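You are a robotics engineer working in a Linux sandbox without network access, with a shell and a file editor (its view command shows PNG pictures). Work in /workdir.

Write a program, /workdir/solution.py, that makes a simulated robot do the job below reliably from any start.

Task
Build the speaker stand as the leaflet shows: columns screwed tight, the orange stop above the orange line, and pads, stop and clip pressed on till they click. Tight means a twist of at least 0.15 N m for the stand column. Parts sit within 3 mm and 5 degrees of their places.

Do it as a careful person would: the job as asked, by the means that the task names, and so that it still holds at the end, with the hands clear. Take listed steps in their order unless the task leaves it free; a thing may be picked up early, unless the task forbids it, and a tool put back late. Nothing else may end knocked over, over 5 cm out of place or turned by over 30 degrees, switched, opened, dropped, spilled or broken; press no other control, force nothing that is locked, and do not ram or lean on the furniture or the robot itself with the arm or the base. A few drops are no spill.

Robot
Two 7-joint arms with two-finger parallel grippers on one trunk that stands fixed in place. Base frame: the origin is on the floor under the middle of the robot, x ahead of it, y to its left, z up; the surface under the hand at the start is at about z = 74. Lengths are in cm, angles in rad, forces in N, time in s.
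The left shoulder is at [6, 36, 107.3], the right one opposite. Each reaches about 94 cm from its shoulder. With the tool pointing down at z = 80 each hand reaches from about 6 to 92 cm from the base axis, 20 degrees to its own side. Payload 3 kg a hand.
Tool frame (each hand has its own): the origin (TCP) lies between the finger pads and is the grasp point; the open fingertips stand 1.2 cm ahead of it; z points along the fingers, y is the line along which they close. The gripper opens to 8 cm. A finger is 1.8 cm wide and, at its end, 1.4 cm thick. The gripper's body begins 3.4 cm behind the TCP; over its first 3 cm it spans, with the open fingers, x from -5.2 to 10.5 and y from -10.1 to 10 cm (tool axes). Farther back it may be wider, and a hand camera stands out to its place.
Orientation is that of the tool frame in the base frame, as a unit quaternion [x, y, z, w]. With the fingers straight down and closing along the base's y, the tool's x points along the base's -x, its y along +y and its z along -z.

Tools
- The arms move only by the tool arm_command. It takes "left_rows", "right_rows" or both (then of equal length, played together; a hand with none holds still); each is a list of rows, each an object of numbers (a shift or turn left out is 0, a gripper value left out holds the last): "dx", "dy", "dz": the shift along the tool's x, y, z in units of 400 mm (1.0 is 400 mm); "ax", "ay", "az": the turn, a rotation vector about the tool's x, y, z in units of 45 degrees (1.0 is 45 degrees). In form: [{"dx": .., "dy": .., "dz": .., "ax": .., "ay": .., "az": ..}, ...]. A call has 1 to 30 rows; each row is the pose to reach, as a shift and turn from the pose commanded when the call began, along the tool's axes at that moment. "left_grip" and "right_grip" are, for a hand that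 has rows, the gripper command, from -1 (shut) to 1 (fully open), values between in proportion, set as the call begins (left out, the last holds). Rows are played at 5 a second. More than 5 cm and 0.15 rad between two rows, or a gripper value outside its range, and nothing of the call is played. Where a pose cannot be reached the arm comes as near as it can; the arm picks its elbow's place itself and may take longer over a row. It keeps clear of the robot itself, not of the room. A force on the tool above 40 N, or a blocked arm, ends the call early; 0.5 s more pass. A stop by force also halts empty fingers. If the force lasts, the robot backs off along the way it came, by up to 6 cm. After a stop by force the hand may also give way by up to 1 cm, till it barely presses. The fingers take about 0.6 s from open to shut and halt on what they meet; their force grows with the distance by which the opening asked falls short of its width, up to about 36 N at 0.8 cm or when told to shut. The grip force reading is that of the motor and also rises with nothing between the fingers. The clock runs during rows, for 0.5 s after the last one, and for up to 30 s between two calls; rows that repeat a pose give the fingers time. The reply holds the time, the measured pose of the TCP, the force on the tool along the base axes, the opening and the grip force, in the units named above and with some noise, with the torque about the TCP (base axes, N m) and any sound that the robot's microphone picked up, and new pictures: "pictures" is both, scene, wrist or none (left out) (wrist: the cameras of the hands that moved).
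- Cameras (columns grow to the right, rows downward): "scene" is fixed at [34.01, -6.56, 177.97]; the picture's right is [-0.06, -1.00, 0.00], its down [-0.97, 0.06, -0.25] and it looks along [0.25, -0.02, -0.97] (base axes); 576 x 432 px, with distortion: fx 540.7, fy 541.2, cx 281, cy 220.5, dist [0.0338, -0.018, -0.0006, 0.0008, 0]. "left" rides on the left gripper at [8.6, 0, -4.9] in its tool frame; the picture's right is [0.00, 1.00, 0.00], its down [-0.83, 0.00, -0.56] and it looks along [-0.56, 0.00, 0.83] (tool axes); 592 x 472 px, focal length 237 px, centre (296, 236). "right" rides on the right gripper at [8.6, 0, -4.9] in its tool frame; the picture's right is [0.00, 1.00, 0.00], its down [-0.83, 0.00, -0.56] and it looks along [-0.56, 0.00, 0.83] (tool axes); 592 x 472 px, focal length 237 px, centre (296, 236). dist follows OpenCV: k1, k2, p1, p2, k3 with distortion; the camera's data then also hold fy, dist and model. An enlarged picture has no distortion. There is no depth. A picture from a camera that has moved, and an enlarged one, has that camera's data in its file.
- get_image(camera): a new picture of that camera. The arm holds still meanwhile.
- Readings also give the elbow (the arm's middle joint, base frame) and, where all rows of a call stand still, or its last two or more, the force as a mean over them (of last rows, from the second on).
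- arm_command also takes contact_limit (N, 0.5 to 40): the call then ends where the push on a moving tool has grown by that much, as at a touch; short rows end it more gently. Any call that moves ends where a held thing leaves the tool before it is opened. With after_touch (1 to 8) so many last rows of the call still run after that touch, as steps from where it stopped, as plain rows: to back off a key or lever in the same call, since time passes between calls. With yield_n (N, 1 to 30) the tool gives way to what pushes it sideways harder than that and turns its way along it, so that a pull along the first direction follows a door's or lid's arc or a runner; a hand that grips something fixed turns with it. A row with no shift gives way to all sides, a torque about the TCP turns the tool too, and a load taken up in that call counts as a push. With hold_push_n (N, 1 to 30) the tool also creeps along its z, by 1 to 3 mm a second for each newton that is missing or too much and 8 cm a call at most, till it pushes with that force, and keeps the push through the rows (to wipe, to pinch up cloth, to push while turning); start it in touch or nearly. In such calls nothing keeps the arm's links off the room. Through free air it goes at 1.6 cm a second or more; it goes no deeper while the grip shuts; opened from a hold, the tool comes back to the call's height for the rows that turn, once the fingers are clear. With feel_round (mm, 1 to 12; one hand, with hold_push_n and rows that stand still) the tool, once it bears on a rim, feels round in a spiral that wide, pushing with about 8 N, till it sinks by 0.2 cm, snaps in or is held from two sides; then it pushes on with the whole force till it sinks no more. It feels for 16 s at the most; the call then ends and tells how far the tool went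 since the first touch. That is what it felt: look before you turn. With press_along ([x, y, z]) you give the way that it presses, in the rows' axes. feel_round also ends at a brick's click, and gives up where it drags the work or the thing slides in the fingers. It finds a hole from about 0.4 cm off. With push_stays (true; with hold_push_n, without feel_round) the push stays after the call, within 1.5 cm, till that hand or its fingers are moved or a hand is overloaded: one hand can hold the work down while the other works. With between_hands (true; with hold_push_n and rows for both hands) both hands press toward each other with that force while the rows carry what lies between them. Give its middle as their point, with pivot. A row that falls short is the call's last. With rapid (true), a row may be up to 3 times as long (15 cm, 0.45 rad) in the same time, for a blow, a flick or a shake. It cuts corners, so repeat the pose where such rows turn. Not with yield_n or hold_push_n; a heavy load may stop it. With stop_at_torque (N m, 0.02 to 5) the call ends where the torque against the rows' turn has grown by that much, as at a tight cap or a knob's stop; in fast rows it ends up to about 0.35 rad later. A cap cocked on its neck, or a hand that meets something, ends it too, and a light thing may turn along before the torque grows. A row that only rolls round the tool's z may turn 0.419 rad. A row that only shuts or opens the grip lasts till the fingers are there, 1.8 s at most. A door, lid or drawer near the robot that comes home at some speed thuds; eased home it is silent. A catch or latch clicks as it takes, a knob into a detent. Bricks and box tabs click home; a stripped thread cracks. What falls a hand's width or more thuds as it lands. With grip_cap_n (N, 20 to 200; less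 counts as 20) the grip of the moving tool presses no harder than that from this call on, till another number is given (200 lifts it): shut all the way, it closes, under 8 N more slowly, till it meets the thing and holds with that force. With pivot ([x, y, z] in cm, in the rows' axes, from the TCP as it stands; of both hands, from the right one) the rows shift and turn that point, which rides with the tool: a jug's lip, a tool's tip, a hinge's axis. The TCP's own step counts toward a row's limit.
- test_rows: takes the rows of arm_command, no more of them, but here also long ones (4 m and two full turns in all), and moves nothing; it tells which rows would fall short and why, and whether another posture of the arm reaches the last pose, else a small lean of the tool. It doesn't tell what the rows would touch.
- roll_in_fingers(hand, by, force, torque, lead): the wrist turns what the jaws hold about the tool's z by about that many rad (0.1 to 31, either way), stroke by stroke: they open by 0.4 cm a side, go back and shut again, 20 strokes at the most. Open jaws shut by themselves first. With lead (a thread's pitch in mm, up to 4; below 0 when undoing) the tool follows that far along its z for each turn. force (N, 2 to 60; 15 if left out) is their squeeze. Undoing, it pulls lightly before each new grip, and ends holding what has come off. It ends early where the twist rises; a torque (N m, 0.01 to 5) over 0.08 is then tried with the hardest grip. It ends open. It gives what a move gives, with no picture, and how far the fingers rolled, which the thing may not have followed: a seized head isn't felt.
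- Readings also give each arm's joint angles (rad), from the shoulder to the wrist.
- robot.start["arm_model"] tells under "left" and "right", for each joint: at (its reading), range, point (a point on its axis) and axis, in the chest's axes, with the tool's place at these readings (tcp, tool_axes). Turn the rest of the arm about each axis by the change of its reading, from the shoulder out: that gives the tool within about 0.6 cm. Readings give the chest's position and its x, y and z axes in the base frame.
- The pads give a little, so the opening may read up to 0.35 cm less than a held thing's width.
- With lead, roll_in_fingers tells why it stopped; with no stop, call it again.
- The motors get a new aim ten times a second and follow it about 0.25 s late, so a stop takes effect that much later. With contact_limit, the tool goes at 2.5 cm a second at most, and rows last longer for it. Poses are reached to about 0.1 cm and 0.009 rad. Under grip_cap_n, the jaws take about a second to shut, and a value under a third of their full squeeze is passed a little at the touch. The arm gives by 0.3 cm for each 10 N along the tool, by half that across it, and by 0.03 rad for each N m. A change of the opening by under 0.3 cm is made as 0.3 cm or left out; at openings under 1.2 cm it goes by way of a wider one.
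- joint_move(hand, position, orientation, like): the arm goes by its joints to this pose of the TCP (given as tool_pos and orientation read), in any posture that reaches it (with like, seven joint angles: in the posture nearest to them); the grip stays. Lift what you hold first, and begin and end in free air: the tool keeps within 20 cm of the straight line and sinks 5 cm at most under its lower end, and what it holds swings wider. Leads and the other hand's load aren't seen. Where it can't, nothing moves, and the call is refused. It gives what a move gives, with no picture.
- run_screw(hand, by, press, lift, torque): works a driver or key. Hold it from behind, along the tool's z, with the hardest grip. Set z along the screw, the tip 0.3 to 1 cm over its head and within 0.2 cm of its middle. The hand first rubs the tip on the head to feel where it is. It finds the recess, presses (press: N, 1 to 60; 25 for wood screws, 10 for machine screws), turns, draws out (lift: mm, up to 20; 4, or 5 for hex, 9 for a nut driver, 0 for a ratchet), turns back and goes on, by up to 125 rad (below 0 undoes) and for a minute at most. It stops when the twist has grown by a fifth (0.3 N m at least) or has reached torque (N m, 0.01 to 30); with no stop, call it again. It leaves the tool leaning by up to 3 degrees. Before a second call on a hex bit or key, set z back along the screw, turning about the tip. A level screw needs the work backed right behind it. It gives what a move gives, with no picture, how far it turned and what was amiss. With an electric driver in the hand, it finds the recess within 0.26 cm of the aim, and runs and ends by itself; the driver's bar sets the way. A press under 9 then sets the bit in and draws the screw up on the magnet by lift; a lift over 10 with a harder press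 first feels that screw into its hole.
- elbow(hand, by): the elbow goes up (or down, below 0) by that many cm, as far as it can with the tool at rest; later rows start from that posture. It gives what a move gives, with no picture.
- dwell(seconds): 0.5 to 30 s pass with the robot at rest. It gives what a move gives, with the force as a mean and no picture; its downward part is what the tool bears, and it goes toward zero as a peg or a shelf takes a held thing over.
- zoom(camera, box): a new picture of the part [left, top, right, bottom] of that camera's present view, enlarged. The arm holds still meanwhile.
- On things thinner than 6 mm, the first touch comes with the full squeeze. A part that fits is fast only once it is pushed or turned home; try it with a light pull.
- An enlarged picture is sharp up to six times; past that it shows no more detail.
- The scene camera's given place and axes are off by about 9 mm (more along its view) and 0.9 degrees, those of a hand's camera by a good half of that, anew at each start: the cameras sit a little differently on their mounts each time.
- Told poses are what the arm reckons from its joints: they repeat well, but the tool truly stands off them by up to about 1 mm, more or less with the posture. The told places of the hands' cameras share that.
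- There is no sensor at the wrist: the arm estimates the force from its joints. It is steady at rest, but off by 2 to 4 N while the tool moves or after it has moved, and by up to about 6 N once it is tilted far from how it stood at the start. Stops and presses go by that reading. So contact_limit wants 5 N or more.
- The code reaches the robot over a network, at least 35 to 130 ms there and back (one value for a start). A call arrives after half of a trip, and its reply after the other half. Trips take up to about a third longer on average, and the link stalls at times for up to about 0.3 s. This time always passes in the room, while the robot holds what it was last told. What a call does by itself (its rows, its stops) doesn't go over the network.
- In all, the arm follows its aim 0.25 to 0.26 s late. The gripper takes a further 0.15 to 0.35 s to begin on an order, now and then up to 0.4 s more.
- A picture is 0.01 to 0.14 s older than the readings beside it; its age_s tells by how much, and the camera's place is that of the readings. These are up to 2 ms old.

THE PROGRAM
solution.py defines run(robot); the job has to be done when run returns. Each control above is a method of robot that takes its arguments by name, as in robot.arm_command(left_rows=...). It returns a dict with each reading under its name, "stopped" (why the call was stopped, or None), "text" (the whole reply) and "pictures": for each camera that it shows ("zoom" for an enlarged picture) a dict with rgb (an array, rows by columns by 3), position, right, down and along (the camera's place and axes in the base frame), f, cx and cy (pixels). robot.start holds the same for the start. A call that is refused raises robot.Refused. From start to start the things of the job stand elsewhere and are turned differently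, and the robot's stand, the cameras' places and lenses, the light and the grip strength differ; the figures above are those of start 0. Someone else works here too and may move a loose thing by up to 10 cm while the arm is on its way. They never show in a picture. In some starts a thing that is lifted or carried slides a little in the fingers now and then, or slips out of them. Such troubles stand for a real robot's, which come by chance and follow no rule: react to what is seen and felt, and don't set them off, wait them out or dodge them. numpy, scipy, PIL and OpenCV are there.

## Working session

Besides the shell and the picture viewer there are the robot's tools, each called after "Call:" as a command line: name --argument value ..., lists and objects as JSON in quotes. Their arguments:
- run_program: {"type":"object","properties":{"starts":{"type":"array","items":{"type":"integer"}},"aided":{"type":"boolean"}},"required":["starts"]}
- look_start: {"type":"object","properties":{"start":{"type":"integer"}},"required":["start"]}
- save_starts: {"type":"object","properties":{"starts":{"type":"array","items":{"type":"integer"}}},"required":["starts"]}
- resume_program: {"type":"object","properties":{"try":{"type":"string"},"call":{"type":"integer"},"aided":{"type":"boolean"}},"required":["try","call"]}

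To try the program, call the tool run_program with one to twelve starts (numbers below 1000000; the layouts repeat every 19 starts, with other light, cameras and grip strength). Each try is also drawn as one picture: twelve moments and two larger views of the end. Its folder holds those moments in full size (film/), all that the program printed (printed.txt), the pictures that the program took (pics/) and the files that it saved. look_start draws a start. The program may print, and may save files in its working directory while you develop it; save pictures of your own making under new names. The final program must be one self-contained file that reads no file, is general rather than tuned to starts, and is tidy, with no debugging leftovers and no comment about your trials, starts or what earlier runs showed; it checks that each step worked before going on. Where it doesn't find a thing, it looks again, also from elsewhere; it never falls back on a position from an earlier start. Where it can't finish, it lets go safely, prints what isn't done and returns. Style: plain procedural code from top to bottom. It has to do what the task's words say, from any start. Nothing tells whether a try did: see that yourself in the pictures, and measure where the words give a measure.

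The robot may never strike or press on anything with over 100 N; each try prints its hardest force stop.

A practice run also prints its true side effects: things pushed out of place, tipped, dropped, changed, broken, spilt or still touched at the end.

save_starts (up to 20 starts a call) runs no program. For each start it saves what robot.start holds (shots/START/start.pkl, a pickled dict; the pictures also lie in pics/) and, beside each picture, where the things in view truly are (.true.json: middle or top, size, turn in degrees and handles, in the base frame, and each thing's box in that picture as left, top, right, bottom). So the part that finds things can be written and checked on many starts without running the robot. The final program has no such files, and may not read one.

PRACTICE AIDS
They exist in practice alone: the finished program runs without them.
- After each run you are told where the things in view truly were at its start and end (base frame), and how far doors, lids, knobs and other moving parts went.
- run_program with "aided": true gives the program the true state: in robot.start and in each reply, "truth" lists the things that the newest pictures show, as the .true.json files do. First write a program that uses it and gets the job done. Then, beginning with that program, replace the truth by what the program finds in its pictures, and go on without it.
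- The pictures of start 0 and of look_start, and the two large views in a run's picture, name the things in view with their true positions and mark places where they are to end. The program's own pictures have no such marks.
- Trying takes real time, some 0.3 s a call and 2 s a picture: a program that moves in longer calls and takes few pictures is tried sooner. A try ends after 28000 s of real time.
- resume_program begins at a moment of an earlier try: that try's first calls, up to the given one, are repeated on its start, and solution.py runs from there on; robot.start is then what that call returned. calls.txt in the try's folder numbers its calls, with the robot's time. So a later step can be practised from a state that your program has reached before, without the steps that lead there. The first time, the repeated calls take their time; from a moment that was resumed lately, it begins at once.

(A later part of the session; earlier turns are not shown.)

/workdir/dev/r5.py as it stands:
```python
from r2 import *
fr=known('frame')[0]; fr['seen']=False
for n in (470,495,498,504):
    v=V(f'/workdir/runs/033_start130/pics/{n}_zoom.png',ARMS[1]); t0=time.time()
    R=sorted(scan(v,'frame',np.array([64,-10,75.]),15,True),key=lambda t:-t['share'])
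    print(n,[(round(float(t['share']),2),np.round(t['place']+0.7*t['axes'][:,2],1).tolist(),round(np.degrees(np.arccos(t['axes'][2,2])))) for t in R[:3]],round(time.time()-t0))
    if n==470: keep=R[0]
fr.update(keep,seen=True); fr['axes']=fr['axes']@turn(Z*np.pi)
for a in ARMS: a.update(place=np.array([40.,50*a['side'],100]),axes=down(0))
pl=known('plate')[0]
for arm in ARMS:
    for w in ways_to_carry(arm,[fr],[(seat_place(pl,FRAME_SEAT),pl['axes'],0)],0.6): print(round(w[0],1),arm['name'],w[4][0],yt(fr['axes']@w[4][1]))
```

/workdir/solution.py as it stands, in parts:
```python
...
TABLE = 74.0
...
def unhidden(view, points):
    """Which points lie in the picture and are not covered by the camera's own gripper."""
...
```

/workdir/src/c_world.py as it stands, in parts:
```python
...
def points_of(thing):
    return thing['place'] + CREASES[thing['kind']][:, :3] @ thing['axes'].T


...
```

```bash
cd /workdir; cat src/c_world.py
```

```text
# ---------------------------------------------------------------- recognising things

THINGS = []
MISSED_AT = []  # places where a close look did not show what was expected
FOUND = {'plate': 0.4, 'frame': 0.4, 'column': 0.5, 'ring': 0.5, 'pad': 0.5, 'stop': 0.5, 'clip': 0.5,
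         'column tray': 0.35, 'frame tray': 0.35, 'leaflet': 0.3, 'basket': 0.3}


def known(*kinds):
    return [thing for thing in THINGS if thing['kind'] in kinds]


def all_but(*things):
    return [thing for thing in THINGS if not any(thing is left_out for left_out in things)]


def seat_place(base, seat):
    return base['place'] + base['axes'] @ seat


def middle_of(thing):
    return thing['place'] + thing['axes'][:, 2] * SIZES.get(thing['kind'], (0, 0, 0))[2] / 2


def points_of(thing):
    return thing['place'] + CREASES[thing['kind']][:, :3] @ thing['axes'].T


def gaps(points, things, radii=0.0):
    """How near points, or balls round them, come to the table and to each solid of the things (below 0: how deep).

    The frame counts as reaching down to the table, since nothing that is under it could go straight up.
    """
    found, near = [(points[:, 2] - radii).min() - TABLE], 3 + np.max(radii)
    for thing in things:
        local = (points - thing['place']) @ thing['axes']
        if thing['kind'] == 'frame':
            local[:, 2] = np.maximum(local[:, 2], 0.3)
        low, high = local.min(0), local.max(0)
        for role, is_round, middle, half in SHAPES[thing['kind']]:
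            if role == SOLID and (np.maximum(low - middle, middle - high) - half).max() < near:
                out = np.abs(local - middle)
                out = np.stack([np.hypot(out[:, 0], out[:, 1]), out[:, 2]], 1) - half[1:] if is_round else out - half
                found.append((np.linalg.norm(np.maximum(out, 0), axis=1) + np.minimum(out.max(1), 0) - radii).min())
    return np.array(found)


def levels_at(place):
    """The heights of the level faces on which a small part could lie at this place."""
    levels, covered = [], False
    for kind, half, rise in (('plate', (8.7, 10), 0), ('column tray', (13, 15), 0.4), ('frame tray', (13, 15), 0.4),
                             ('frame', (8.5, 10), 0.6)):
        thing = known(kind)[0]
        if (np.abs((place - thing['place']) @ thing['axes'])[:2] < half).all():
            levels.append(thing['place'][2] + rise)
            covered |= kind != 'frame'
    return levels if covered else [TABLE] + levels


def resting(kind, axes):
    """The offset of a small part's place from the point of a level under its middle, when it touches that level."""
    return Z * (np.abs(axes[2]) @ SIZES[kind]) / 2 - axes[:, 2] * SIZES[kind][2] / 2


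def rests_of(kind, toppled):
    """The ways a thing may stand or lie, as (offset from the point of the level under its middle, axes)."""
    def turned(first, last, step, tip=np.eye(3)):
        return [turn(Z * np.radians(angle)) @ tip for angle in np.arange(first, last, step)]

    if kind not in SIZES:
        every = {'plate': turned(0, 360, 3), 'frame': turned(0, 180, 3), 'basket': turned(-102, -77, 3),
                 'leaflet': turned(-108, -71, 3, turn(-0.49 * X))}.get(kind, turned(-106, -73, 2))
        return [(0 * Z, axes) for axes in every]
    step, last = {'clip': 12, 'stop': 6, 'column': 5}.get(kind, 15), 1 if kind in ROUND else 180
    every = turned(0, last, step)
    if toppled or kind == 'clip':
        every += turned(0, 360, step, turn(X * np.pi / 2))
    if toppled and kind in CLICKING:
        every += turned(0, last, step, turn(X * np.pi))
    if toppled and kind == 'clip':
        every += turned(0, 360, step, turn(Y * np.pi / 2))
    return [(resting(kind, axes) + Z * (kind == 'column' and axes[2, 2] > 0.5), axes) for axes in every]


def leanings_of(kind):
    """The ways a small part may lean on an edge, in the form of rests."""
    angles = {'column': (78, 102), 'ring': range(18, 90, 18)}.get(kind, range(18, 180, 18))
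    tips = [turn(X * np.radians(angle)) for angle in angles]
    if kind not in ROUND:
        tips += [turn(Y * angle) @ turn(X * np.pi * k / 2) for angle in (0.3, 0.6, 1.0) for k in range(3)]
    yaws = np.radians(np.arange(0, 360, 8 if max(SIZES[kind]) > 5 else 15))
    return [(resting(kind, axes), axes) for axes in (turn(Z * yaw) @ tip for yaw in yaws for tip in tips)]


def tinted(view, kind):
    """Where the picture has the colour of this kind of part."""
    red, green, blue = np.moveaxis(cv2.blur(view['image'], (3, 3)), 2, 0)
    warm, yellow = red - green, green - blue
    return {'ring': (warm < -0.17) & (yellow < -0.2), 'stop': warm > 0.33,
            'pad': (warm > 0.14) & (warm < 0.4) & (yellow > 0.18),
            'column': (np.abs(warm) < 0.16) & (yellow > -0.15) & (yellow < 0.3),
            'clip': (np.abs(warm) < 0.12) & (yellow > -0.12) & (yellow < 0.2) & (green > 4)
            }[kind].astype(np.float32)


def recognise(view, kind, rests, middle, reach, least=0.0, rise=0.1, tries=3, leans=False):
    """The thing that fits the picture best within reach of middle; its 'share' tells how well."""
    small, tilt = kind in SIZES, 0.2 if leans else 0.03 if kind == 'frame' else 0.01
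    play = [0.5, 0.5, 0.3 if kind == 'frame' else rise, tilt, tilt, 0.1]
    best = dict(kind=kind, place=middle, axes=np.eye(3), share=0.0, leans=leans)
    for score, place, axes in search(view, kind, rests, middle, reach, 0.2 if small or reach < 3 else 0.45)[:tries]:
        if score > least:
            place, axes, share = fit(view, kind, place, axes, play, 0.3 if small else 0.6)
            if share > best['share']:
                best.update(place=place, axes=axes, share=share)
    return best


def recheck(view, thing, reach=1.5, rise=0.1):
    """Recognises a thing near the pose that it is thought to have."""
    angles = (0,) if thing['kind'] in ROUND else (0, -0.15, 0.15) if thing['kind'] in SIZES else (0, -0.04, 0.04)
    return recognise(view, thing['kind'], [(0 * Z, turn(Z * angle) @ thing['axes']) for angle in angles],
                     thing['place'], reach, rise=rise, leans=thing['leans'])


def tilted(view, frame):
    """The frame as it may have fallen, with one side up on something, near a find that takes it for level."""
    tips = [turn(turn(Z * yaw) @ X * angle) for yaw in np.arange(12) * np.pi / 6 for angle in (0.2, 0.4, 0.6)]
    rests = [(Z * height, tip @ turn(Z * yaw) @ frame['axes'])
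             for tip in tips for height in (-4, -2, 0, 2, 4) for yaw in (-0.08, 0, 0.08)]
    found = recheck(view, recognise(view, 'frame', rests, frame['place'], 4, tries=8, leans=True))
    return found if found['axes'][2, 2] < np.cos(0.1) and found['share'] > frame['share'] + 0.05 else frame


def distinctness(view, thing, colour):
    """From 0 to 1, how well a small part has its own colour and stands out from what is round it."""
    pixels, depth = project(view, points_of(thing))
    body = cv2.fillConvexPoly(np.zeros(colour.shape, np.uint8), cv2.convexHull(pixels.astype(np.int32)), 1)
    away = cv2.distanceTransform(1 - body, cv2.DIST_L2, 3) * depth.mean() / view['f']
    around = view['image'][(away > 0.2) & (away < 0.8)] - np.median(view['image'][body > 0], axis=0)
    differs = (np.linalg.norm(around - around.mean(1, keepdims=True) * 0.6, axis=1) > 0.07).mean()
    return min(1, 2 * colour[body > 0].mean()) * np.clip((differs - 0.4) / 0.4, 0, 1)


def is_possible(view, thing):
    """Whether a small part could be there: not within what is built, nor in the leaflet's pictures."""
    core = middle_of(thing) + np.outer((-0.4, 0, 0.4), thing['axes'][:, 2])
    leaflet = known('leaflet')[0]
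    local = (np.vstack([points_of(thing), view['eye']]) - leaflet['place']) @ leaflet['axes']
    return (gaps(core, known('plate', 'frame')).min() > -0.45
            and blocked(SHAPES['leaflet'], local[:-1], local[-1], 0).mean() < 0.1)


def scan(view, kind, middle, reach, toppled):
    """Whatever in the picture looks like a thing of this kind within reach of middle."""
    rests = rests_of(kind, toppled)
    if kind not in SIZES:
        levels = {'plate': [1.4], 'frame': [1.7, 10] if toppled else [1.7]}.get(kind, [0])
        found = [recognise(view, kind, rests, np.r_[middle[:2], TABLE + level], reach) for level in levels]
        return [tilted(view, thing) if kind == 'frame' and toppled else thing for thing in found]
    colour, found = tinted(view, kind), []
    dy, dx = np.gradient(cv2.GaussianBlur(view['image'], (0, 0), 1.2), axis=(0, 1))
    busy = np.float32(np.sqrt((dx * dx + dy * dy).sum(2)) > 0.03) * cv2.dilate(colour, np.ones((3, 3)))
    patch = lattice(*[np.linspace(-2, 2, 17)] * 2, 1)[None]
    for shift in lattice(*[np.arange(-reach, reach + 1, 3)] * 2, 0):
        for level in levels_at(middle + shift):
            spot = np.r_[(middle + shift)[:2], level]
            pixels = project(view, spot + patch)[0]
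            if unhidden(view, spot + Z) and sample(colour, pixels).mean() > 0.06 and sample(busy, pixels).mean() > 0.04:
                found.append(recognise(view, kind, rests, spot, 2.3, 0.2))
    least = 0.7 if toppled and kind == 'column' else 0
    return [dict(thing, share=thing['share'] * (least + (1 - least) * distinctness(view, thing, colour)))
            for thing in found if thing['share'] > 0.3 and is_possible(view, thing)]
```

```bash
cd /workdir; cat src/b_vision.py; cat build.sh
```

```text
# ---------------------------------------------------------------- geometry

def turn(vector):
    return Rotation.from_rotvec(vector).as_matrix()


def wrap(angle, period=2 * np.pi):
    return (angle + period / 2) % period - period / 2


def heading(vector):
    return np.arctan2(vector[1], vector[0])


def lattice(xs, ys, zs):
    return np.stack(np.meshgrid(xs, ys, zs), -1).reshape(-1, 3).astype(float)


def unit(vectors):
    return vectors / np.maximum(np.linalg.norm(vectors, axis=-1, keepdims=True), 1e-9)


def inside(shape, points):
    """Which of the points, given in the shape's own axes, lie in its material."""
    filled = np.zeros(points.shape[:-1], bool)
    for role, is_round, middle, half in shape:
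        if role != PAINTED:
            x, y, z = (np.abs(points[..., k] - middle[k]) for k in range(3))
            within = (z < half[2]) & (x * x + y * y < half[0] ** 2 if is_round else (x < half[0]) & (y < half[1]))
            filled = filled | within if role == SOLID else filled & ~within
    return filled


def creases(shape):
    """Points along the shape's edges and painted lines, with the edge's direction at each."""
    found = []
    for role, is_round, middle, half in shape:
        lines = []
        if is_round:
            angles = np.linspace(0, 2 * np.pi, int(14 + 12 * half[0]), endpoint=False)
            out = np.stack([np.cos(angles), np.sin(angles), 0 * angles], 1)
            lines = [(middle + out * half + Z * z, np.cross(Z, out), out) for z in {-half[2], half[2]}]
        else:
            for k in np.flatnonzero(half):
                along, a, b = np.roll(np.eye(3), -k, 0)
                count = int(np.clip(half[k] * 6, 3, 26))
                steps = ((np.arange(count) + 0.5) / count * 2 - 1)[:, None] * along * half
                for corner in {tuple((i * a + j * b) * half + 0.0) for i, j in CORNERS}:
                    lines.append((middle + corner + steps, along + 0 * steps, a + 0 * steps))
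        for points, along, out in lines:
            around = sum(inside(shape, points + 0.02 * (i * out + j * np.cross(along, out))) * 1 for i, j in CORNERS)
            found.append(np.hstack([points, along])[(around % 2 == 1) | (role == PAINTED)])
    return np.vstack(found)


def blocked(shape, points, eye, margin):
    """Which points the shape's solids hide from eye, all in the shape's own axes."""
    rays, hidden = unit(eye - points) + 1e-9, np.zeros(len(points), bool)
    for role, is_round, middle, half in shape:
        if role == SOLID:
            start = points - middle
            low, high = (-half - start) / rays, (half - start) / rays
            enter, leave = np.minimum(low, high).max(1), np.maximum(low, high).min(1)
            if is_round:
                flat = (rays[:, :2] ** 2).sum(1)
                nearest = -(start * rays)[:, :2].sum(1) / flat
                spare = half[0] ** 2 - ((start + nearest[:, None] * rays)[:, :2] ** 2).sum(1)
                chord = np.sqrt(np.maximum(spare, 0) / flat)
                enter, leave = np.maximum(enter, nearest - chord), np.minimum(leave, nearest + chord)
            hidden |= np.minimum(leave, np.linalg.norm(eye - points, axis=1)) > np.maximum(enter, margin) + 0.03
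    return hidden


def screened(things, points, eye):
    """Which points the things hide from eye."""
    hidden = np.zeros(len(points), bool)
    for thing in things:
        local = (np.vstack([points, eye]) - thing['place']) @ thing['axes']
        hidden |= blocked(SHAPES[thing['kind']], local[:-1], local[-1], 0.6)
    return hidden


def outline(kind, eye):
    """The edge points and directions of a part that can be seen from eye, all in the part's own axes."""
    shape, found = SHAPES[kind], [CREASES[kind]]
    for role, is_round, middle, half in shape:
        distance = np.linalg.norm((eye - middle)[:2])
        if role == SOLID and is_round and distance > 1.5 * half[0]:
            count = int(np.clip(half[2] * 6, 3, 26))
            steps = ((np.arange(count) + 0.5) / count * 2 - 1)[:, None] * Z * half
            for side in (-1, 1):
                angle = heading(eye - middle) + side * np.arccos(half[0] / distance)
                found.append(np.hstack([middle + half * [np.cos(angle), np.sin(angle), 0] + steps, Z + 0 * steps]))
    found = np.vstack(found)
    found = found[~blocked(shape, found[:, :3], eye, 0.03)]
    return found[:, :3], found[:, 3:]


# ---------------------------------------------------------------- pictures

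def project(view, points):
    """Pixel places (column, row) and depths of points in a view."""
    local = (points - view['eye']) @ view['axes'].T
    depth = np.maximum(local[..., 2:], 0.5)
    return view['centre'] + view['f'] * local[..., :2] / depth, depth[..., 0]


def sample(image, pixels):
    """The image at pixel places given as a table of rows and columns."""
    return cv2.remap(image, pixels.astype(np.float32), None, cv2.INTER_LINEAR, borderMode=cv2.BORDER_REPLICATE)


def unhidden(view, points):
    """Which points lie in the picture and are not covered by the camera's own gripper."""
    pixels, depth = project(view, points)
    place, axes = view['tool']
    local, eye = (points - place) @ axes, (view['eye'] - place) @ axes
    seen = (pixels > 4).all(-1) & (pixels < np.array(view['image'].shape[1::-1]) - 5).all(-1) & (depth > 2)
    for x in (1.0, 0.0, -1.0):
        share = (eye[0] - x) / np.maximum(eye[0] - local[..., :1], 1e-6)
        crossing = eye + (local - eye) * share
        y, z = np.abs(crossing[..., 1]) - view['opening'] / 2, crossing[..., 2]
        bend = np.clip(-z - 0.8, 0, 3)
        finger = (z < 1.35) & (y > 0.3 * bend - 0.12) & (y < 1.5 + 0.6 * bend)
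        seen &= ~((share[..., 0] < 1) & (finger | (z < -3.3)))
    return seen


def edges_in(view, kind, place, axes):
    """A part's visible edge points at a pose: in the room, in the picture, and their normals in the picture."""
    points, along = outline(kind, (view['eye'] - place) @ axes)
    points, along = place + points @ axes.T, along @ axes.T
    pixels, depth = project(view, points)
    along = (project(view, points + 0.01 * along)[0] - pixels) * depth[:, None] / (0.01 * view['f'])
    keep = np.linalg.norm(along, axis=1) > 0.25
    return points[keep], pixels[keep], unit(along[keep])[:, ::-1] * [1, -1]


def steps_across(view, pixels, normals, reach, grain):
    """Along each normal: offsets in pixels, and how much each looks like the middle of an edge (0 to 1)."""
    count = int(reach / grain * 2) + 5
    offsets = np.arange(-count, count + 1) * grain / 2
    lines = pixels[:, None] + offsets[:, None] * normals[:, None]
    along = normals[:, None, ::-1] * [1, -1]
    profile = sum(sample(view['image'], lines + along * k * grain) for k in (-3, -2, -1, 0, 1, 2, 3)) / 7
    profile = cv2.GaussianBlur(profile, (9, 1), 1.6)
    slope = np.linalg.norm(profile[:, 2:] - profile[:, :-2], axis=2)
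    before, here, after = slope[:, :-2], slope[:, 1:-1], slope[:, 2:]
    shift = 0.5 * (after - before) / np.maximum(2 * here - before - after, 1e-9)
    strength = here ** 2 / (here ** 2 + 0.045 ** 2) * ((here > before) & (here >= after))
    return offsets[2:-2] + np.clip(shift, -0.5, 0.5) * grain / 2, strength


def fit(view, kind, place, axes, play, reach=0.4, play_axes=np.eye(3)):
    """Moves a part's pose till its edges lie on those of the picture.

    play is how far the pose may be off: three shifts (cm) and three turns (rad) along play_axes.
    Returns the pose and the share of the part's edges that were found there.
    """
    moved, share = np.zeros(6), 0.0
    screens = [thing for thing in view['screens'] if thing['kind'] != {'pegs': 'frame'}.get(kind, kind)]
    for width in (reach, reach / 2, min(reach / 4, 0.15), 0.08):
        points, pixels, normals = edges_in(view, kind, place, axes)
        keep = unhidden(view, points) & ~screened(screens, points, view['eye'])
        if keep.sum() < max(14, len(keep) / (2.5 if kind in SIZES else 8)):
            return place, axes, 0.0
        points, pixels, normals = points[keep], pixels[keep], normals[keep]
        scale = view['f'] / project(view, points)[1]
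        grain = max(1.0, np.median(scale) * 0.03)
        fine = max(0.8 * grain, np.median(scale) * 0.035)
        wide = max(width * np.median(scale), 2 * fine)
        offsets, strength = steps_across(view, pixels, normals, 1.5 * wide, grain)
        pull = np.stack([((project(view, points + 0.01 * d)[0] - pixels) * normals).sum(1) for d in np.eye(3)], 1) * 100
        jacobian = np.hstack([pull @ play_axes, np.cross(points - place, pull) @ play_axes])
        step, stiffness = np.zeros(6), 1 / np.square(play)
        for blur in np.geomspace(wide * 0.7, max(wide * 0.3, fine), 6):
            miss = offsets - (jacobian @ step)[:, None]
            near = strength * np.exp(-0.5 * (miss / blur) ** 2)
            weight = near / (near.sum(1, keepdims=True) + 0.2) / (3 * blur ** 2)
            step = np.linalg.solve((jacobian.T * weight.sum(1)) @ jacobian + np.diag(stiffness),
                                   jacobian.T @ (weight * offsets).sum(1) - stiffness * moved)
        moved += step
        place, axes, share = place + play_axes @ step[:3], turn(play_axes @ step[3:]) @ axes, near.max(1).mean()
    return place, axes, share


def search(view, kind, rests, middle, reach, step):
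    """Tries a part in each rest pose (offset, axes) on a level grid round middle; gives the best poses, best first."""
    shrink = min(1.0, 1.6 / step * project(view, middle)[1] / view['f'])
    small = cv2.resize(view['image'], None, fx=shrink, fy=shrink, interpolation=cv2.INTER_AREA)
    dy, dx = np.gradient(cv2.GaussianBlur(small, (5, 5), 0.7), axis=(0, 1))
    field = np.dstack([(dx * dx - dy * dy).sum(2), 2 * (dx * dy).sum(2)])
    field = np.pad(field / ((dx * dx + dy * dy).sum(2, keepdims=True) + 0.04 ** 2), ((1, 1), (1, 1), (0, 0)))
    grid = lattice(*[np.arange(-reach, reach + step, step)] * 2, 0)
    grid = middle + grid[np.linalg.norm(grid, axis=1) <= reach]
    found = []
    for offset, axes in rests:
        points, _, normals = edges_in(view, kind, middle + offset, axes)
        keep = np.flatnonzero(unhidden(view, points))
        if len(keep) > max(20, len(points) / 8):
            keep = keep[::1 + len(keep) // 150]
            pixels = (project(view, grid[:, None] + (points[keep] - middle))[0] + 0.5) * shrink + 0.5
            x, y = normals[keep].T
            scores = (sample(field, pixels) * np.stack([x * x - y * y, 2 * x * y], 1)).sum(2).mean(1)
            found.append((scores.max(), grid[scores.argmax()] + offset, axes))
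    return sorted(found, key=lambda entry: -entry[0])
#!/bin/bash
cd /workdir
if [ "$1" = final ]; then cat src/*.py > solution.py; else cat src/*.py dev/appendix.py $1 > solution.py; fi
python3 -m py_compile solution.py && wc -l solution.py
```

```bash
cd /workdir; python3 - <<'E'
p='src/c_world.py'
s=open(p).read()
old="""    return found if found['axes'][2, 2] < np.cos(0.1) and found['share'] > frame['share'] + 0.05 else frame
"""
new="""    points = points_of(found)
    likely = points[:, 2].min() > TABLE - 0.7 and unhidden(view, points).mean() > 0.5
    return found if likely and found['axes'][2, 2] < np.cos(0.1) and found['share'] > frame['share'] + 0.05 else frame
"""
assert old in s
open(p,'w').write(s.replace(old,new))
E
./build.sh final; awk 'length>120' solution.py | wc -l; cd dev; time python3 r5.py
```

```text
1345 solution.py
0
470 [(0.59, [63.9, -11.9, 77.5], 18), (0.34, [62.2, -9.4, 79.6], 14)] 10
495 [(0.57, [63.8, -11.8, 77.4], 18), (0.25, [64.8, -8.2, 84.7], 6)] 11
498 [(0.37, [65.0, -1.3, 84.4], 2), (0.34, [63.9, -6.0, 76.3], 3)] 10
504 [(0.58, [63.9, -11.9, 77.4], 18), (0.39, [62.3, -13.5, 76.6], 8)] 10
8.0 left [-6.75  0.    1.25] yaw 0 tilt 0.02
8.3 left [-6.75  0.    1.25] yaw -180 tilt -0.02
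7.3 right [-6.75  0.    1.25] yaw 0 tilt 0.02
8.1 right [-6.75  0.    1.25] yaw -180 tilt -0.02
real	0m43.064s
user	0m41.453s
sys	0m1.608s
```

Call:
run_program --starts '[132,133,134,135,136,137,138,139,140,141]' --aided false

```text
start 132: the program ran to its end; ended at 1405 s after 648 calls; force stops 0; side effects: none; picture: runs/035_start132/film.png
truly, at the start (base frame, cm): stand base plate middle [64.9, -20.7, 75.1], turned -97.0 degrees; top frame middle [59.2, -55.2, 76.5], turned -94.0 degrees; damper ring middle [62.2, 14.5, 75.1], turned -88.0 degrees; damper ring middle [62.4, 8.5, 75.1], turned -88.0 degrees; damper ring middle [62.6, 2.5, 75.1], turned -88.0 degrees; damper ring middle [62.7, -3.5, 75.1], turned -88.0 degrees; stand column middle [71.7, 14.7, 79.6], turned -88.0 degrees; cork pad middle [53.2, 14.2, 75.1], turned -88.0 degrees; stand column middle [71.9, 8.7, 79.6], turned -88.0 degrees; cork pad middle [53.4, 8.2, 75.1], turned -88.0 degrees; stand column middle [72.0, 2.7, 79.6], turned -88.0 degrees; cork pad middle [53.6, 2.2, 75.1], turned -88.0 degrees; stand column middle [72.2, -3.3, 79.6], turned -88.0 degrees; cork pad middle [53.7, -3.8, 75.1], turned -88.0 degrees; front stop middle [74.5, -45.6, 75.7], turned -88.0 degrees; cable clip middle [73.2, -54.9, 75.2], turned 137.0 degrees
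truly, at the end (base frame, cm): stand base plate middle [64.8, -20.8, 75.1], turned -98.0 degrees; top frame middle [64.9, -20.8, 84.5], turned -98.0 degrees; damper ring middle [59.2, -26.8, 83.1], turned -127.0 degrees; damper ring middle [68.7, -28.1, 83.1], turned -128.0 degrees; damper ring middle [61.0, -13.4, 83.1], turned -114.0 degrees; damper ring middle [70.5, -14.7, 83.1], turned 39.0 degrees; stand column middle [61.0, -13.4, 79.7], turned -92.0 degrees; cork pad middle [72.2, -28.6, 85.1], turned 174.0 degrees; stand column middle [70.5, -14.7, 79.7], turned -64.0 degrees; cork pad middle [57.6, -13.0, 85.1], turned -21.0 degrees; stand column middle [59.1, -26.8, 79.7], turned -88.0 degrees; cork pad middle [74.0, -15.2, 85.1], turned -66.0 degrees; stand column middle [68.7, -28.1, 79.7], turned -93.0 degrees; cork pad middle [55.7, -26.3, 85.1], turned -126.0 degrees; front stop middle [56.1, -19.6, 85.7], turned -98.0 degrees; cable clip middle [72.9, -21.9, 76.8], turned -97.0 degrees
Trying again: the ring is not where it was.
The speaker stand is built.

start 133: the program ran to its end; ended at 1374 s after 638 calls; force stops 0; side effects: none; picture: runs/035_start133/film.png
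truly, at the start (base frame, cm): stand base plate middle [70.7, -11.6, 75.1], turned 70.0 degrees; top frame middle [66.0, -39.5, 76.5], turned -90.0 degrees; damper ring middle [67.1, 25.5, 75.1], turned -87.0 degrees; damper ring middle [67.4, 19.5, 75.1], turned -87.0 degrees; damper ring middle [67.7, 13.5, 75.1], turned -87.0 degrees; damper ring middle [68.0, 7.5, 75.1], turned -87.0 degrees; stand column middle [76.6, 26.0, 79.6], turned -87.0 degrees; cork pad middle [58.1, 25.1, 75.1], turned -87.0 degrees; stand column middle [76.9, 20.0, 79.6], turned -87.0 degrees; cork pad middle [58.4, 19.1, 75.1], turned -87.0 degrees; stand column middle [77.2, 14.0, 79.6], turned -87.0 degrees; cork pad middle [58.7, 13.1, 75.1], turned -87.0 degrees; stand column middle [77.5, 8.0, 79.6], turned -87.0 degrees; cork pad middle [59.0, 7.1, 75.1], turned -87.0 degrees; front stop middle [80.7, -34.5, 75.7], turned -90.0 degrees; cable clip middle [76.2, -50.5, 75.2], turned 80.0 degrees
truly, at the end (base frame, cm): stand base plate middle [70.6, -11.6, 75.1], turned 70.0 degrees; top frame middle [70.7, -11.6, 84.5], turned 70.0 degrees; damper ring middle [68.5, -3.5, 83.1], turned -110.0 degrees; damper ring middle [63.8, -16.2, 83.1], turned -109.0 degrees; damper ring middle [77.5, -6.9, 83.1], turned -78.0 degrees; damper ring middle [72.8, -19.6, 83.1], turned -92.0 degrees; stand column middle [77.5, -6.9, 79.7], turned -72.0 degrees; cork pad middle [65.2, -2.4, 85.1], turned -48.0 degrees; stand column middle [63.8, -16.2, 79.7], turned -104.0 degrees; cork pad middle [60.5, -15.1, 85.1], turned -138.0 degrees; stand column middle [68.5, -3.6, 79.7], turned -100.0 degrees; cork pad middle [80.8, -8.2, 85.1], turned -63.0 degrees; stand column middle [72.8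, -19.6, 79.7], turned -73.0 degrees; cork pad middle [76.1, -20.8, 85.1], turned 178.0 degrees; front stop middle [79.0, -14.7, 85.7], turned -110.0 degrees; cable clip middle [62.9, -8.7, 76.8], turned 70.0 degrees
The speaker stand is built.

start 134: the program ran to its end; ended at 1464 s after 657 calls; force stops 0; side effects: none; picture: runs/035_start134/film.png
truly, at the start (base frame, cm): stand base plate middle [45.5, -22.9, 75.1], turned 88.0 degrees; top frame middle [49.2, -49.7, 76.5], turned -83.0 degrees; damper ring middle [53.0, 15.8, 75.1], turned -86.0 degrees; damper ring middle [53.5, 9.8, 75.1], turned -86.0 degrees; damper ring middle [54.0, 3.9, 75.1], turned -86.0 degrees; damper ring middle [54.5, -2.1, 75.1], turned -86.0 degrees; stand column middle [62.5, 16.6, 79.6], turned -86.0 degrees; cork pad middle [44.1, 15.1, 75.1], turned -86.0 degrees; stand column middle [63.0, 10.6, 79.6], turned -86.0 degrees; cork pad middle [44.5, 9.1, 75.1], turned -86.0 degrees; stand column middle [63.5, 4.6, 79.6], turned -86.0 degrees; cork pad middle [45.0, 3.2, 75.1], turned -86.0 degrees; stand column middle [63.9, -1.4, 79.6], turned -86.0 degrees; cork pad middle [45.5, -2.8, 75.1], turned -86.0 degrees; front stop middle [63.2, -43.0, 75.7], turned -83.0 degrees; cable clip middle [63.5, -49.1, 75.2], turned 89.0 degrees
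truly, at the end (base frame, cm): stand base plate middle [45.3, -22.9, 75.1], turned 87.0 degrees; top frame middle [45.4, -22.9, 84.5], turned 87.0 degrees; damper ring middle [40.9, -15.9, 83.1], turned -104.0 degrees; damper ring middle [50.5, -16.4, 83.1], turned -105.0 degrees; damper ring middle [40.2, -29.3, 83.1], turned -121.0 degrees; damper ring middle [49.8, -29.9, 83.1], turned -105.0 degrees; stand column middle [40.9, -15.9, 79.7], turned -146.0 degrees; cork pad middle [37.5, -15.7, 85.1], turned -178.0 degrees; stand column middle [50.5, -16.4, 79.7], turned -100.0 degrees; cork pad middle [54.0, -16.6, 85.1], turned -178.0 degrees; stand column middle [40.2, -29.3, 79.7], turned -130.0 degrees; cork pad middle [36.7, -29.2, 85.1], turned -178.0 degrees; stand column middle [49.8, -29.8, 79.7], turned -87.0 degrees; cork pad middle [53.3, -30.1, 85.1], turned 151.0 degrees; front stop middle [54.3, -23.4, 85.7], turned -93.0 degrees; cable clip middle [37.2, -22.4, 76.8], turned -93.0 degrees
Trying again: the frame slipped out of the fingers.
The speaker stand is built.

start 135: the program ran to its end; ended at 1458 s after 657 calls; force stops 0; side effects: none; picture: runs/035_start135/film.png
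truly, at the start (base frame, cm): stand base plate middle [65.9, -11.3, 75.1], turned 103.0 degrees; top frame middle [59.2, -48.6, 76.3], turned -165.0 degrees; damper ring middle [61.9, 23.4, 75.1], turned -89.0 degrees; damper ring middle [62.0, 17.4, 75.1], turned -89.0 degrees; damper ring middle [62.2, 11.4, 75.1], turned -89.0 degrees; damper ring middle [62.3, 5.4, 75.1], turned -89.0 degrees; stand column middle [71.4, 23.6, 79.6], turned -89.0 degrees; cork pad middle [52.9, 23.3, 75.1], turned -89.0 degrees; stand column middle [71.5, 17.6, 79.6], turned -89.0 degrees; cork pad middle [53.0, 17.3, 75.1], turned -89.0 degrees; stand column middle [71.7, 11.6, 79.6], turned -89.0 degrees; cork pad middle [53.2, 11.3, 75.1], turned -89.0 degrees; stand column middle [71.8, 5.6, 79.6], turned -89.0 degrees; cork pad middle [53.3, 5.3, 75.1], turned -89.0 degrees; front stop middle [76.3, -35.8, 75.7], turned -92.0 degrees; cable clip middle [75.3, -51.3, 75.2], turned -67.0 degrees
truly, at the end (base frame, cm): stand base plate middle [65.8, -11.2, 75.1], turned 103.0 degrees; top frame middle [65.8, -11.2, 84.5], turned 103.0 degrees; damper ring middle [69.0, -3.5, 83.1], turned -106.0 degrees; damper ring middle [59.6, -5.8, 83.1], turned -107.0 degrees; damper ring middle [72.1, -16.7, 83.1], turned -137.0 degrees; damper ring middle [62.7, -18.9, 83.1], turned 28.0 degrees; stand column middle [69.0, -3.6, 79.7], turned -99.0 degrees; cork pad middle [75.4, -15.9, 85.1], turned -118.0 degrees; stand column middle [62.7, -18.9, 79.7], turned -67.0 degrees; cork pad middle [56.2, -6.5, 85.1], turned 178.0 degrees; stand column middle [59.6, -5.8, 79.7], turned -133.0 degrees; cork pad middle [59.3, -19.7, 85.1], turned -91.0 degrees; stand column middle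 [72.0, -16.7, 79.7], turned -87.0 degrees; cork pad middle [72.4, -2.7, 85.1], turned 163.0 degrees; front stop middle [74.5, -9.2, 85.7], turned -77.0 degrees; cable clip middle [57.8, -13.1, 76.8], turned -76.0 degrees
Trying again: the pad is not where it was.
The speaker stand is built.

start 136: the program ran to its end; ended at 1268 s after 591 calls; force stops 0; side effects: none; picture: runs/035_start136/film.png
truly, at the start (base frame, cm): stand base plate middle [62.9, -2.1, 75.1], turned 67.0 degrees; top frame middle [59.4, -31.3, 76.4], turned 142.0 degrees; damper ring middle [65.3, 35.4, 75.1], turned -90.0 degrees; damper ring middle [65.3, 29.4, 75.1], turned -90.0 degrees; damper ring middle [65.2, 23.4, 75.1], turned -90.0 degrees; damper ring middle [65.2, 17.4, 75.1], turned -90.0 degrees; stand column middle [74.8, 35.4, 79.6], turned -90.0 degrees; cork pad middle [56.3, 35.5, 75.1], turned -90.0 degrees; stand column middle [74.8, 29.4, 79.6], turned -90.0 degrees; cork pad middle [56.3, 29.5, 75.1], turned -90.0 degrees; stand column middle [74.7, 23.4, 79.6], turned -90.0 degrees; cork pad middle [56.2, 23.5, 75.1], turned -90.0 degrees; stand column middle [74.7, 17.4, 79.6], turned -90.0 degrees; cork pad middle [56.2, 17.5, 75.1], turned -90.0 degrees; front stop middle [76.2, -24.2, 75.7], turned -90.0 degrees; cable clip middle [75.1, -35.9, 75.2], turned 47.0 degrees
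truly, at the end (base frame, cm): stand base plate middle [62.8, -2.0, 75.1], turned 67.0 degrees; top frame middle [62.8, -2.0, 84.5], turned 67.0 degrees; damper ring middle [61.1, 6.1, 83.1], turned -100.0 degrees; damper ring middle [55.7, -6.3, 83.1], turned -124.0 degrees; damper ring middle [69.9, 2.3, 83.1], turned -98.0 degrees; damper ring middle [64.5, -10.1, 83.1], turned -114.0 degrees; stand column middle [61.0, 6.1, 79.7], turned -108.0 degrees; cork pad middle [57.9, 7.4, 85.1], turned -53.0 degrees; stand column middle [69.9, 2.3, 79.7], turned -88.0 degrees; cork pad middle [52.6, -5.0, 85.1], turned -129.0 degrees; stand column middle [55.7, -6.3, 79.7], turned -116.0 degrees; cork pad middle [73.1, 0.9, 85.1], turned -144.0 degrees; stand column middle [64.5, -10.1, 79.7], turned -103.0 degrees; cork pad middle [67.8, -11.5, 85.1], turned 6.0 degrees; front stop middle [71.0, -5.5, 85.7], turned -113.0 degrees; frame tray middle [65.1, -29.3, 74.9], turned -90.0 degrees
The speaker stand is built.

start 137: the program ran to its end; ended at 1323 s after 629 calls; force stops 0; side effects: none; picture: runs/035_start137/film.png
truly, at the start (base frame, cm): stand base plate middle [53.2, -10.9, 75.1], turned -93.0 degrees; top frame middle [51.0, -41.4, 76.5], turned -19.0 degrees; damper ring middle [52.8, 23.7, 75.1], turned -92.0 degrees; damper ring middle [52.5, 17.7, 75.1], turned -92.0 degrees; damper ring middle [52.3, 11.7, 75.1], turned -92.0 degrees; damper ring middle [52.1, 5.7, 75.1], turned -92.0 degrees; stand column middle [62.3, 23.4, 79.6], turned -92.0 degrees; cork pad middle [43.8, 24.0, 75.1], turned -92.0 degrees; stand column middle [62.0, 17.4, 79.6], turned -92.0 degrees; cork pad middle [43.5, 18.0, 75.1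], turned -92.0 degrees; stand column middle [61.8, 11.4, 79.6], turned -92.0 degrees; cork pad middle [43.3, 12.0, 75.1], turned -92.0 degrees; stand column middle [61.6, 5.4, 79.6], turned -92.0 degrees; cork pad middle [43.1, 6.0, 75.1], turned -92.0 degrees; front stop middle [65.6, -34.7, 75.7], turned -93.0 degrees; cable clip middle [64.7, -44.7, 75.2], turned -79.0 degrees
truly, at the end (base frame, cm): stand base plate middle [53.1, -10.9, 75.1], turned -93.0 degrees; top frame middle [53.1, -11.0, 84.5], turned -93.0 degrees; damper ring middle [48.0, -17.4, 83.1], turned -153.0 degrees; damper ring middle [57.5, -18.0, 83.1], turned -161.0 degrees; damper ring middle [58.3, -4.4, 83.1], turned -111.0 degrees; damper ring middle [48.7, -4.0, 83.1], turned -126.0 degrees; stand column middle [47.9, -17.4, 79.7], turned -154.0 degrees; cork pad middle [61.0, -18.2, 85.1], turned 145.0 degrees; stand column middle [58.3, -4.5, 79.7], turned -109.0 degrees; cork pad middle [61.8, -4.7, 85.1], turned -35.0 degrees; stand column middle [48.7, -3.9, 79.7], turned -125.0 degrees; cork pad middle [44.5, -17.3, 85.1], turned 145.0 degrees; stand column middle [57.5, -17.9, 79.7], turned -88.0 degrees; cork pad middle [45.2, -3.8, 85.1], turned -35.0 degrees; front stop middle [44.2, -10.5, 85.7], turned -93.0 degrees; cable clip middle [61.3, -11.4, 76.8], turned 87.0 degrees
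Trying again: the ring is not where it was.
The speaker stand is built.

start 138: the program ran to its end; ended at 1459 s after 655 calls; force stops 0; side effects: none; picture: runs/035_start138/film.png
truly, at the start (base frame, cm): stand base plate middle [49.8, -15.0, 75.1], turned -79.0 degrees; top frame middle [44.9, -47.9, 76.5], turned 102.0 degrees; damper ring middle [49.5, 19.5, 75.1], turned -90.0 degrees; damper ring middle [49.5, 13.5, 75.1], turned -90.0 degrees; damper ring middle [49.5, 7.5, 75.1], turned -90.0 degrees; damper ring middle [49.5, 1.5, 75.1], turned -90.0 degrees; stand column middle [59.0, 19.5, 79.6], turned -90.0 degrees; cork pad middle [40.5, 19.5, 75.1], turned -90.0 degrees; stand column middle [59.0, 13.5, 79.6], turned -90.0 degrees; cork pad middle [40.5, 13.5, 75.1], turned -90.0 degrees; stand column middle [59.0, 7.5, 79.6], turned -90.0 degrees; cork pad middle [40.5, 7.5, 75.1], turned -90.0 degrees; stand column middle [59.0, 1.5, 79.6], turned -90.0 degrees; cork pad middle [40.5, 1.5, 75.1], turned -90.0 degrees; front stop middle [61.1, -40.8, 75.7], turned -91.0 degrees; cable clip middle [59.2, -53.4, 75.2], turned 70.0 degrees
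truly, at the end (base frame, cm): stand base plate middle [49.7, -15.0, 75.1], turned -80.0 degrees; top frame middle [49.6, -15.0, 84.5], turned -80.0 degrees; damper ring middle [55.6, -20.8, 83.1], turned -161.0 degrees; damper ring middle [46.2, -22.5, 83.1], turned -144.0 degrees; damper ring middle [53.3, -7.6, 83.1], turned -140.0 degrees; damper ring middle [43.8, -9.2, 83.1], turned -125.0 degrees; stand column middle [43.8, -9.2, 79.7], turned -107.0 degrees; cork pad middle [59.0, -20.2, 85.1], turned 160.0 degrees; stand column middle [55.6, -20.9, 79.7], turned -119.0 degrees; cork pad middle [42.6, -23.0, 85.1], turned 159.0 degrees; stand column middle [46.1, -22.5, 79.7], turned -104.0 degrees; cork pad middle [56.6, -6.9, 85.1], turned 160.0 degrees; stand column middle [53.3, -7.6, 79.7], turned -108.0 degrees; cork pad middle [40.3, -9.7, 85.1], turned 175.0 degrees; front stop middle [40.9, -16.5, 85.7], turned -80.0 degrees; cable clip middle [57.8, -13.6, 76.8], turned -80.0 degrees
Trying again: the column slipped out of the fingers.
The speaker stand is built.

start 139: the program ran to its end; ended at 1319 s after 616 calls; force stops 0; side effects: none; picture: runs/035_start139/film.png
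truly, at the start (base frame, cm): stand base plate middle [50.0, -13.2, 75.1], turned -82.0 degrees; top frame middle [42.0, -48.9, 76.4], turned 136.0 degrees; damper ring middle [49.5, 23.7, 75.1], turned -88.0 degrees; damper ring middle [49.6, 17.7, 75.1], turned -88.0 degrees; damper ring middle [49.8, 11.7, 75.1], turned -88.0 degrees; damper ring middle [50.0, 5.7, 75.1], turned -88.0 degrees; stand column middle [58.9, 24.0, 79.6], turned -88.0 degrees; cork pad middle [40.5, 23.4, 75.1], turned -88.0 degrees; stand column middle [59.1, 18.0, 79.6], turned -88.0 degrees; cork pad middle [40.7, 17.4, 75.1], turned -88.0 degrees; stand column middle [59.3, 12.0, 79.6], turned -88.0 degrees; cork pad middle [40.8, 11.4, 75.1], turned -88.0 degrees; stand column middle [59.5, 6.0, 79.6], turned -88.0 degrees; cork pad middle [41.0, 5.4, 75.1], turned -88.0 degrees; front stop middle [58.8, -34.1, 75.7], turned -85.0 degrees; cable clip middle [59.7, -40.1, 75.2], turned -161.0 degrees
truly, at the end (base frame, cm): stand base plate middle [49.8, -13.1, 75.1], turned -82.0 degrees; top frame middle [49.8, -13.0, 84.5], turned -82.0 degrees; damper ring middle [55.5, -19.0, 83.1], turned -126.0 degrees; damper ring middle [46.1, -20.4, 83.1], turned -138.0 degrees; damper ring middle [53.6, -5.7, 83.1], turned -111.0 degrees; damper ring middle [44.2, -7.1, 83.1], turned -125.0 degrees; stand column middle [55.5, -19.1, 79.7], turned -125.0 degrees; cork pad middle [40.6, -7.5, 85.1], turned 146.0 degrees; stand column middle [44.1, -7.0, 79.7], turned -141.0 degrees; cork pad middle [58.9, -18.6, 85.1], turned -155.0 degrees; stand column middle [53.7, -5.7, 79.7], turned -93.0 degrees; cork pad middle [42.5, -20.9, 85.1], turned 160.0 degrees; stand column middle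 [46.0, -20.4, 79.7], turned -115.0 degrees; cork pad middle [57.1, -5.2, 85.1], turned -171.0 degrees; front stop middle [40.9, -14.3, 85.7], turned -82.0 degrees; cable clip middle [58.0, -11.9, 76.8], turned -82.0 degrees
Trying again: the pad is not where it was.
The speaker stand is built.

start 140: the program ran to its end; ended at 1402 s after 638 calls; force stops 0; side effects: none; picture: runs/035_start140/film.png
truly, at the start (base frame, cm): stand base plate middle [56.3, -12.4, 75.1], turned 72.0 degrees; top frame middle [51.0, -39.5, 76.5], turned -90.0 degrees; damper ring middle [51.7, 25.4, 75.1], turned -88.0 degrees; damper ring middle [51.9, 19.4, 75.1], turned -88.0 degrees; damper ring middle [52.1, 13.4, 75.1], turned -88.0 degrees; damper ring middle [52.3, 7.4, 75.1], turned -88.0 degrees; stand column middle [61.2, 25.7, 79.6], turned -88.0 degrees; cork pad middle [42.8, 25.1, 75.1], turned -88.0 degrees; stand column middle [61.4, 19.7, 79.6], turned -88.0 degrees; cork pad middle [42.9, 19.1, 75.1], turned -88.0 degrees; stand column middle [61.6, 13.7, 79.6], turned -88.0 degrees; cork pad middle [43.1, 13.1, 75.1], turned -88.0 degrees; stand column middle [61.8, 7.7, 79.6], turned -88.0 degrees; cork pad middle [43.3, 7.1, 75.1], turned -88.0 degrees; front stop middle [65.7, -34.5, 75.7], turned -90.0 degrees; cable clip middle [67.5, -43.8, 75.2], turned -12.0 degrees
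truly, at the end (base frame, cm): stand base plate middle [56.1, -12.4, 75.1], turned 71.0 degrees; top frame middle [56.2, -12.4, 84.5], turned 72.0 degrees; damper ring middle [53.8, -4.5, 83.1], turned -109.0 degrees; damper ring middle [58.6, -20.3, 83.1], turned -123.0 degrees; damper ring middle [49.4, -17.3, 83.1], turned -108.0 degrees; damper ring middle [62.9, -7.6, 83.1], turned -91.0 degrees; stand column middle [49.4, -17.3, 79.7], turned -107.0 degrees; cork pad middle [61.9, -21.4, 85.1], turned 150.0 degrees; stand column middle [62.8, -7.5, 79.7], turned -104.0 degrees; cork pad middle [66.2, -8.5, 85.1], turned -30.0 degrees; stand column middle [53.7, -4.5, 79.7], turned -107.0 degrees; cork pad middle [50.4, -3.4, 85.1], turned -31.0 degrees; stand column middle [58.5, -20.3, 79.7], turned -89.0 degrees; cork pad middle [46.2, -16.2, 85.1], turned -136.0 degrees; front stop middle [64.6, -15.1, 85.7], turned -108.0 degrees; cable clip middle [48.4, -9.8, 76.8], turned -109.0 degrees
The speaker stand is built.

start 141: the program ran to its end; ended at 1498 s after 667 calls; force stops 0; side effects: none; picture: runs/035_start141/film.png
truly, at the start (base frame, cm): stand base plate middle [67.0, -17.2, 75.1], turned -110.0 degrees; top frame middle [64.4, -46.1, 76.5], turned 177.0 degrees; damper ring middle [67.8, 18.9, 75.1], turned -90.0 degrees; damper ring middle [67.8, 12.9, 75.1], turned -90.0 degrees; damper ring middle [67.9, 6.9, 75.1], turned -90.0 degrees; damper ring middle [67.9, 0.9, 75.1], turned -90.0 degrees; stand column middle [77.3, 18.9, 79.6], turned -90.0 degrees; cork pad middle [58.8, 18.9, 75.1], turned -90.0 degrees; stand column middle [77.3, 12.9, 79.6], turned -90.0 degrees; cork pad middle [58.8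, 12.9, 75.1], turned -90.0 degrees; stand column middle [77.4, 6.9, 79.6], turned -90.0 degrees; cork pad middle [58.9, 6.9, 75.1], turned -90.0 degrees; stand column middle [77.4, 0.9, 79.6], turned -90.0 degrees; cork pad middle [58.9, 0.9, 75.1], turned -90.0 degrees; front stop middle [80.4, -39.4, 75.7], turned -91.0 degrees; cable clip middle [79.5, -52.4, 75.2], turned 110.0 degrees
truly, at the end (base frame, cm): stand base plate middle [66.9, -17.2, 75.1], turned -110.0 degrees; top frame middle [66.8, -17.2, 84.5], turned -110.0 degrees; damper ring middle [60.1, -21.8, 83.1], turned -127.0 degrees; damper ring middle [64.7, -9.2, 83.1], turned -112.0 degrees; damper ring middle [73.7, -12.5, 83.1], turned -124.0 degrees; damper ring middle [69.1, -25.2, 83.1], turned -139.0 degrees; stand column middle [60.0, -21.9, 79.7], turned -90.0 degrees; cork pad middle [77.0, -13.7, 85.1], turned -65.0 degrees; stand column middle [73.7, -12.5, 79.7], turned -47.0 degrees; cork pad middle [72.3, -26.4, 85.1], turned 146.0 degrees; stand column middle [64.7, -9.2, 79.7], turned -110.0 degrees; cork pad middle [56.7, -20.6, 85.1], turned 175.0 degrees; stand column middle [69.0, -25.2, 79.7], turned -59.0 degrees; cork pad middle [61.4, -8.0, 85.1], turned -5.0 degrees; front stop middle [58.5, -14.1, 85.7], turned -110.0 degrees; cable clip middle [74.6, -20.0, 76.8], turned 70.0 degrees
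Trying again: the clip is not where it was.
The speaker stand is built.
```

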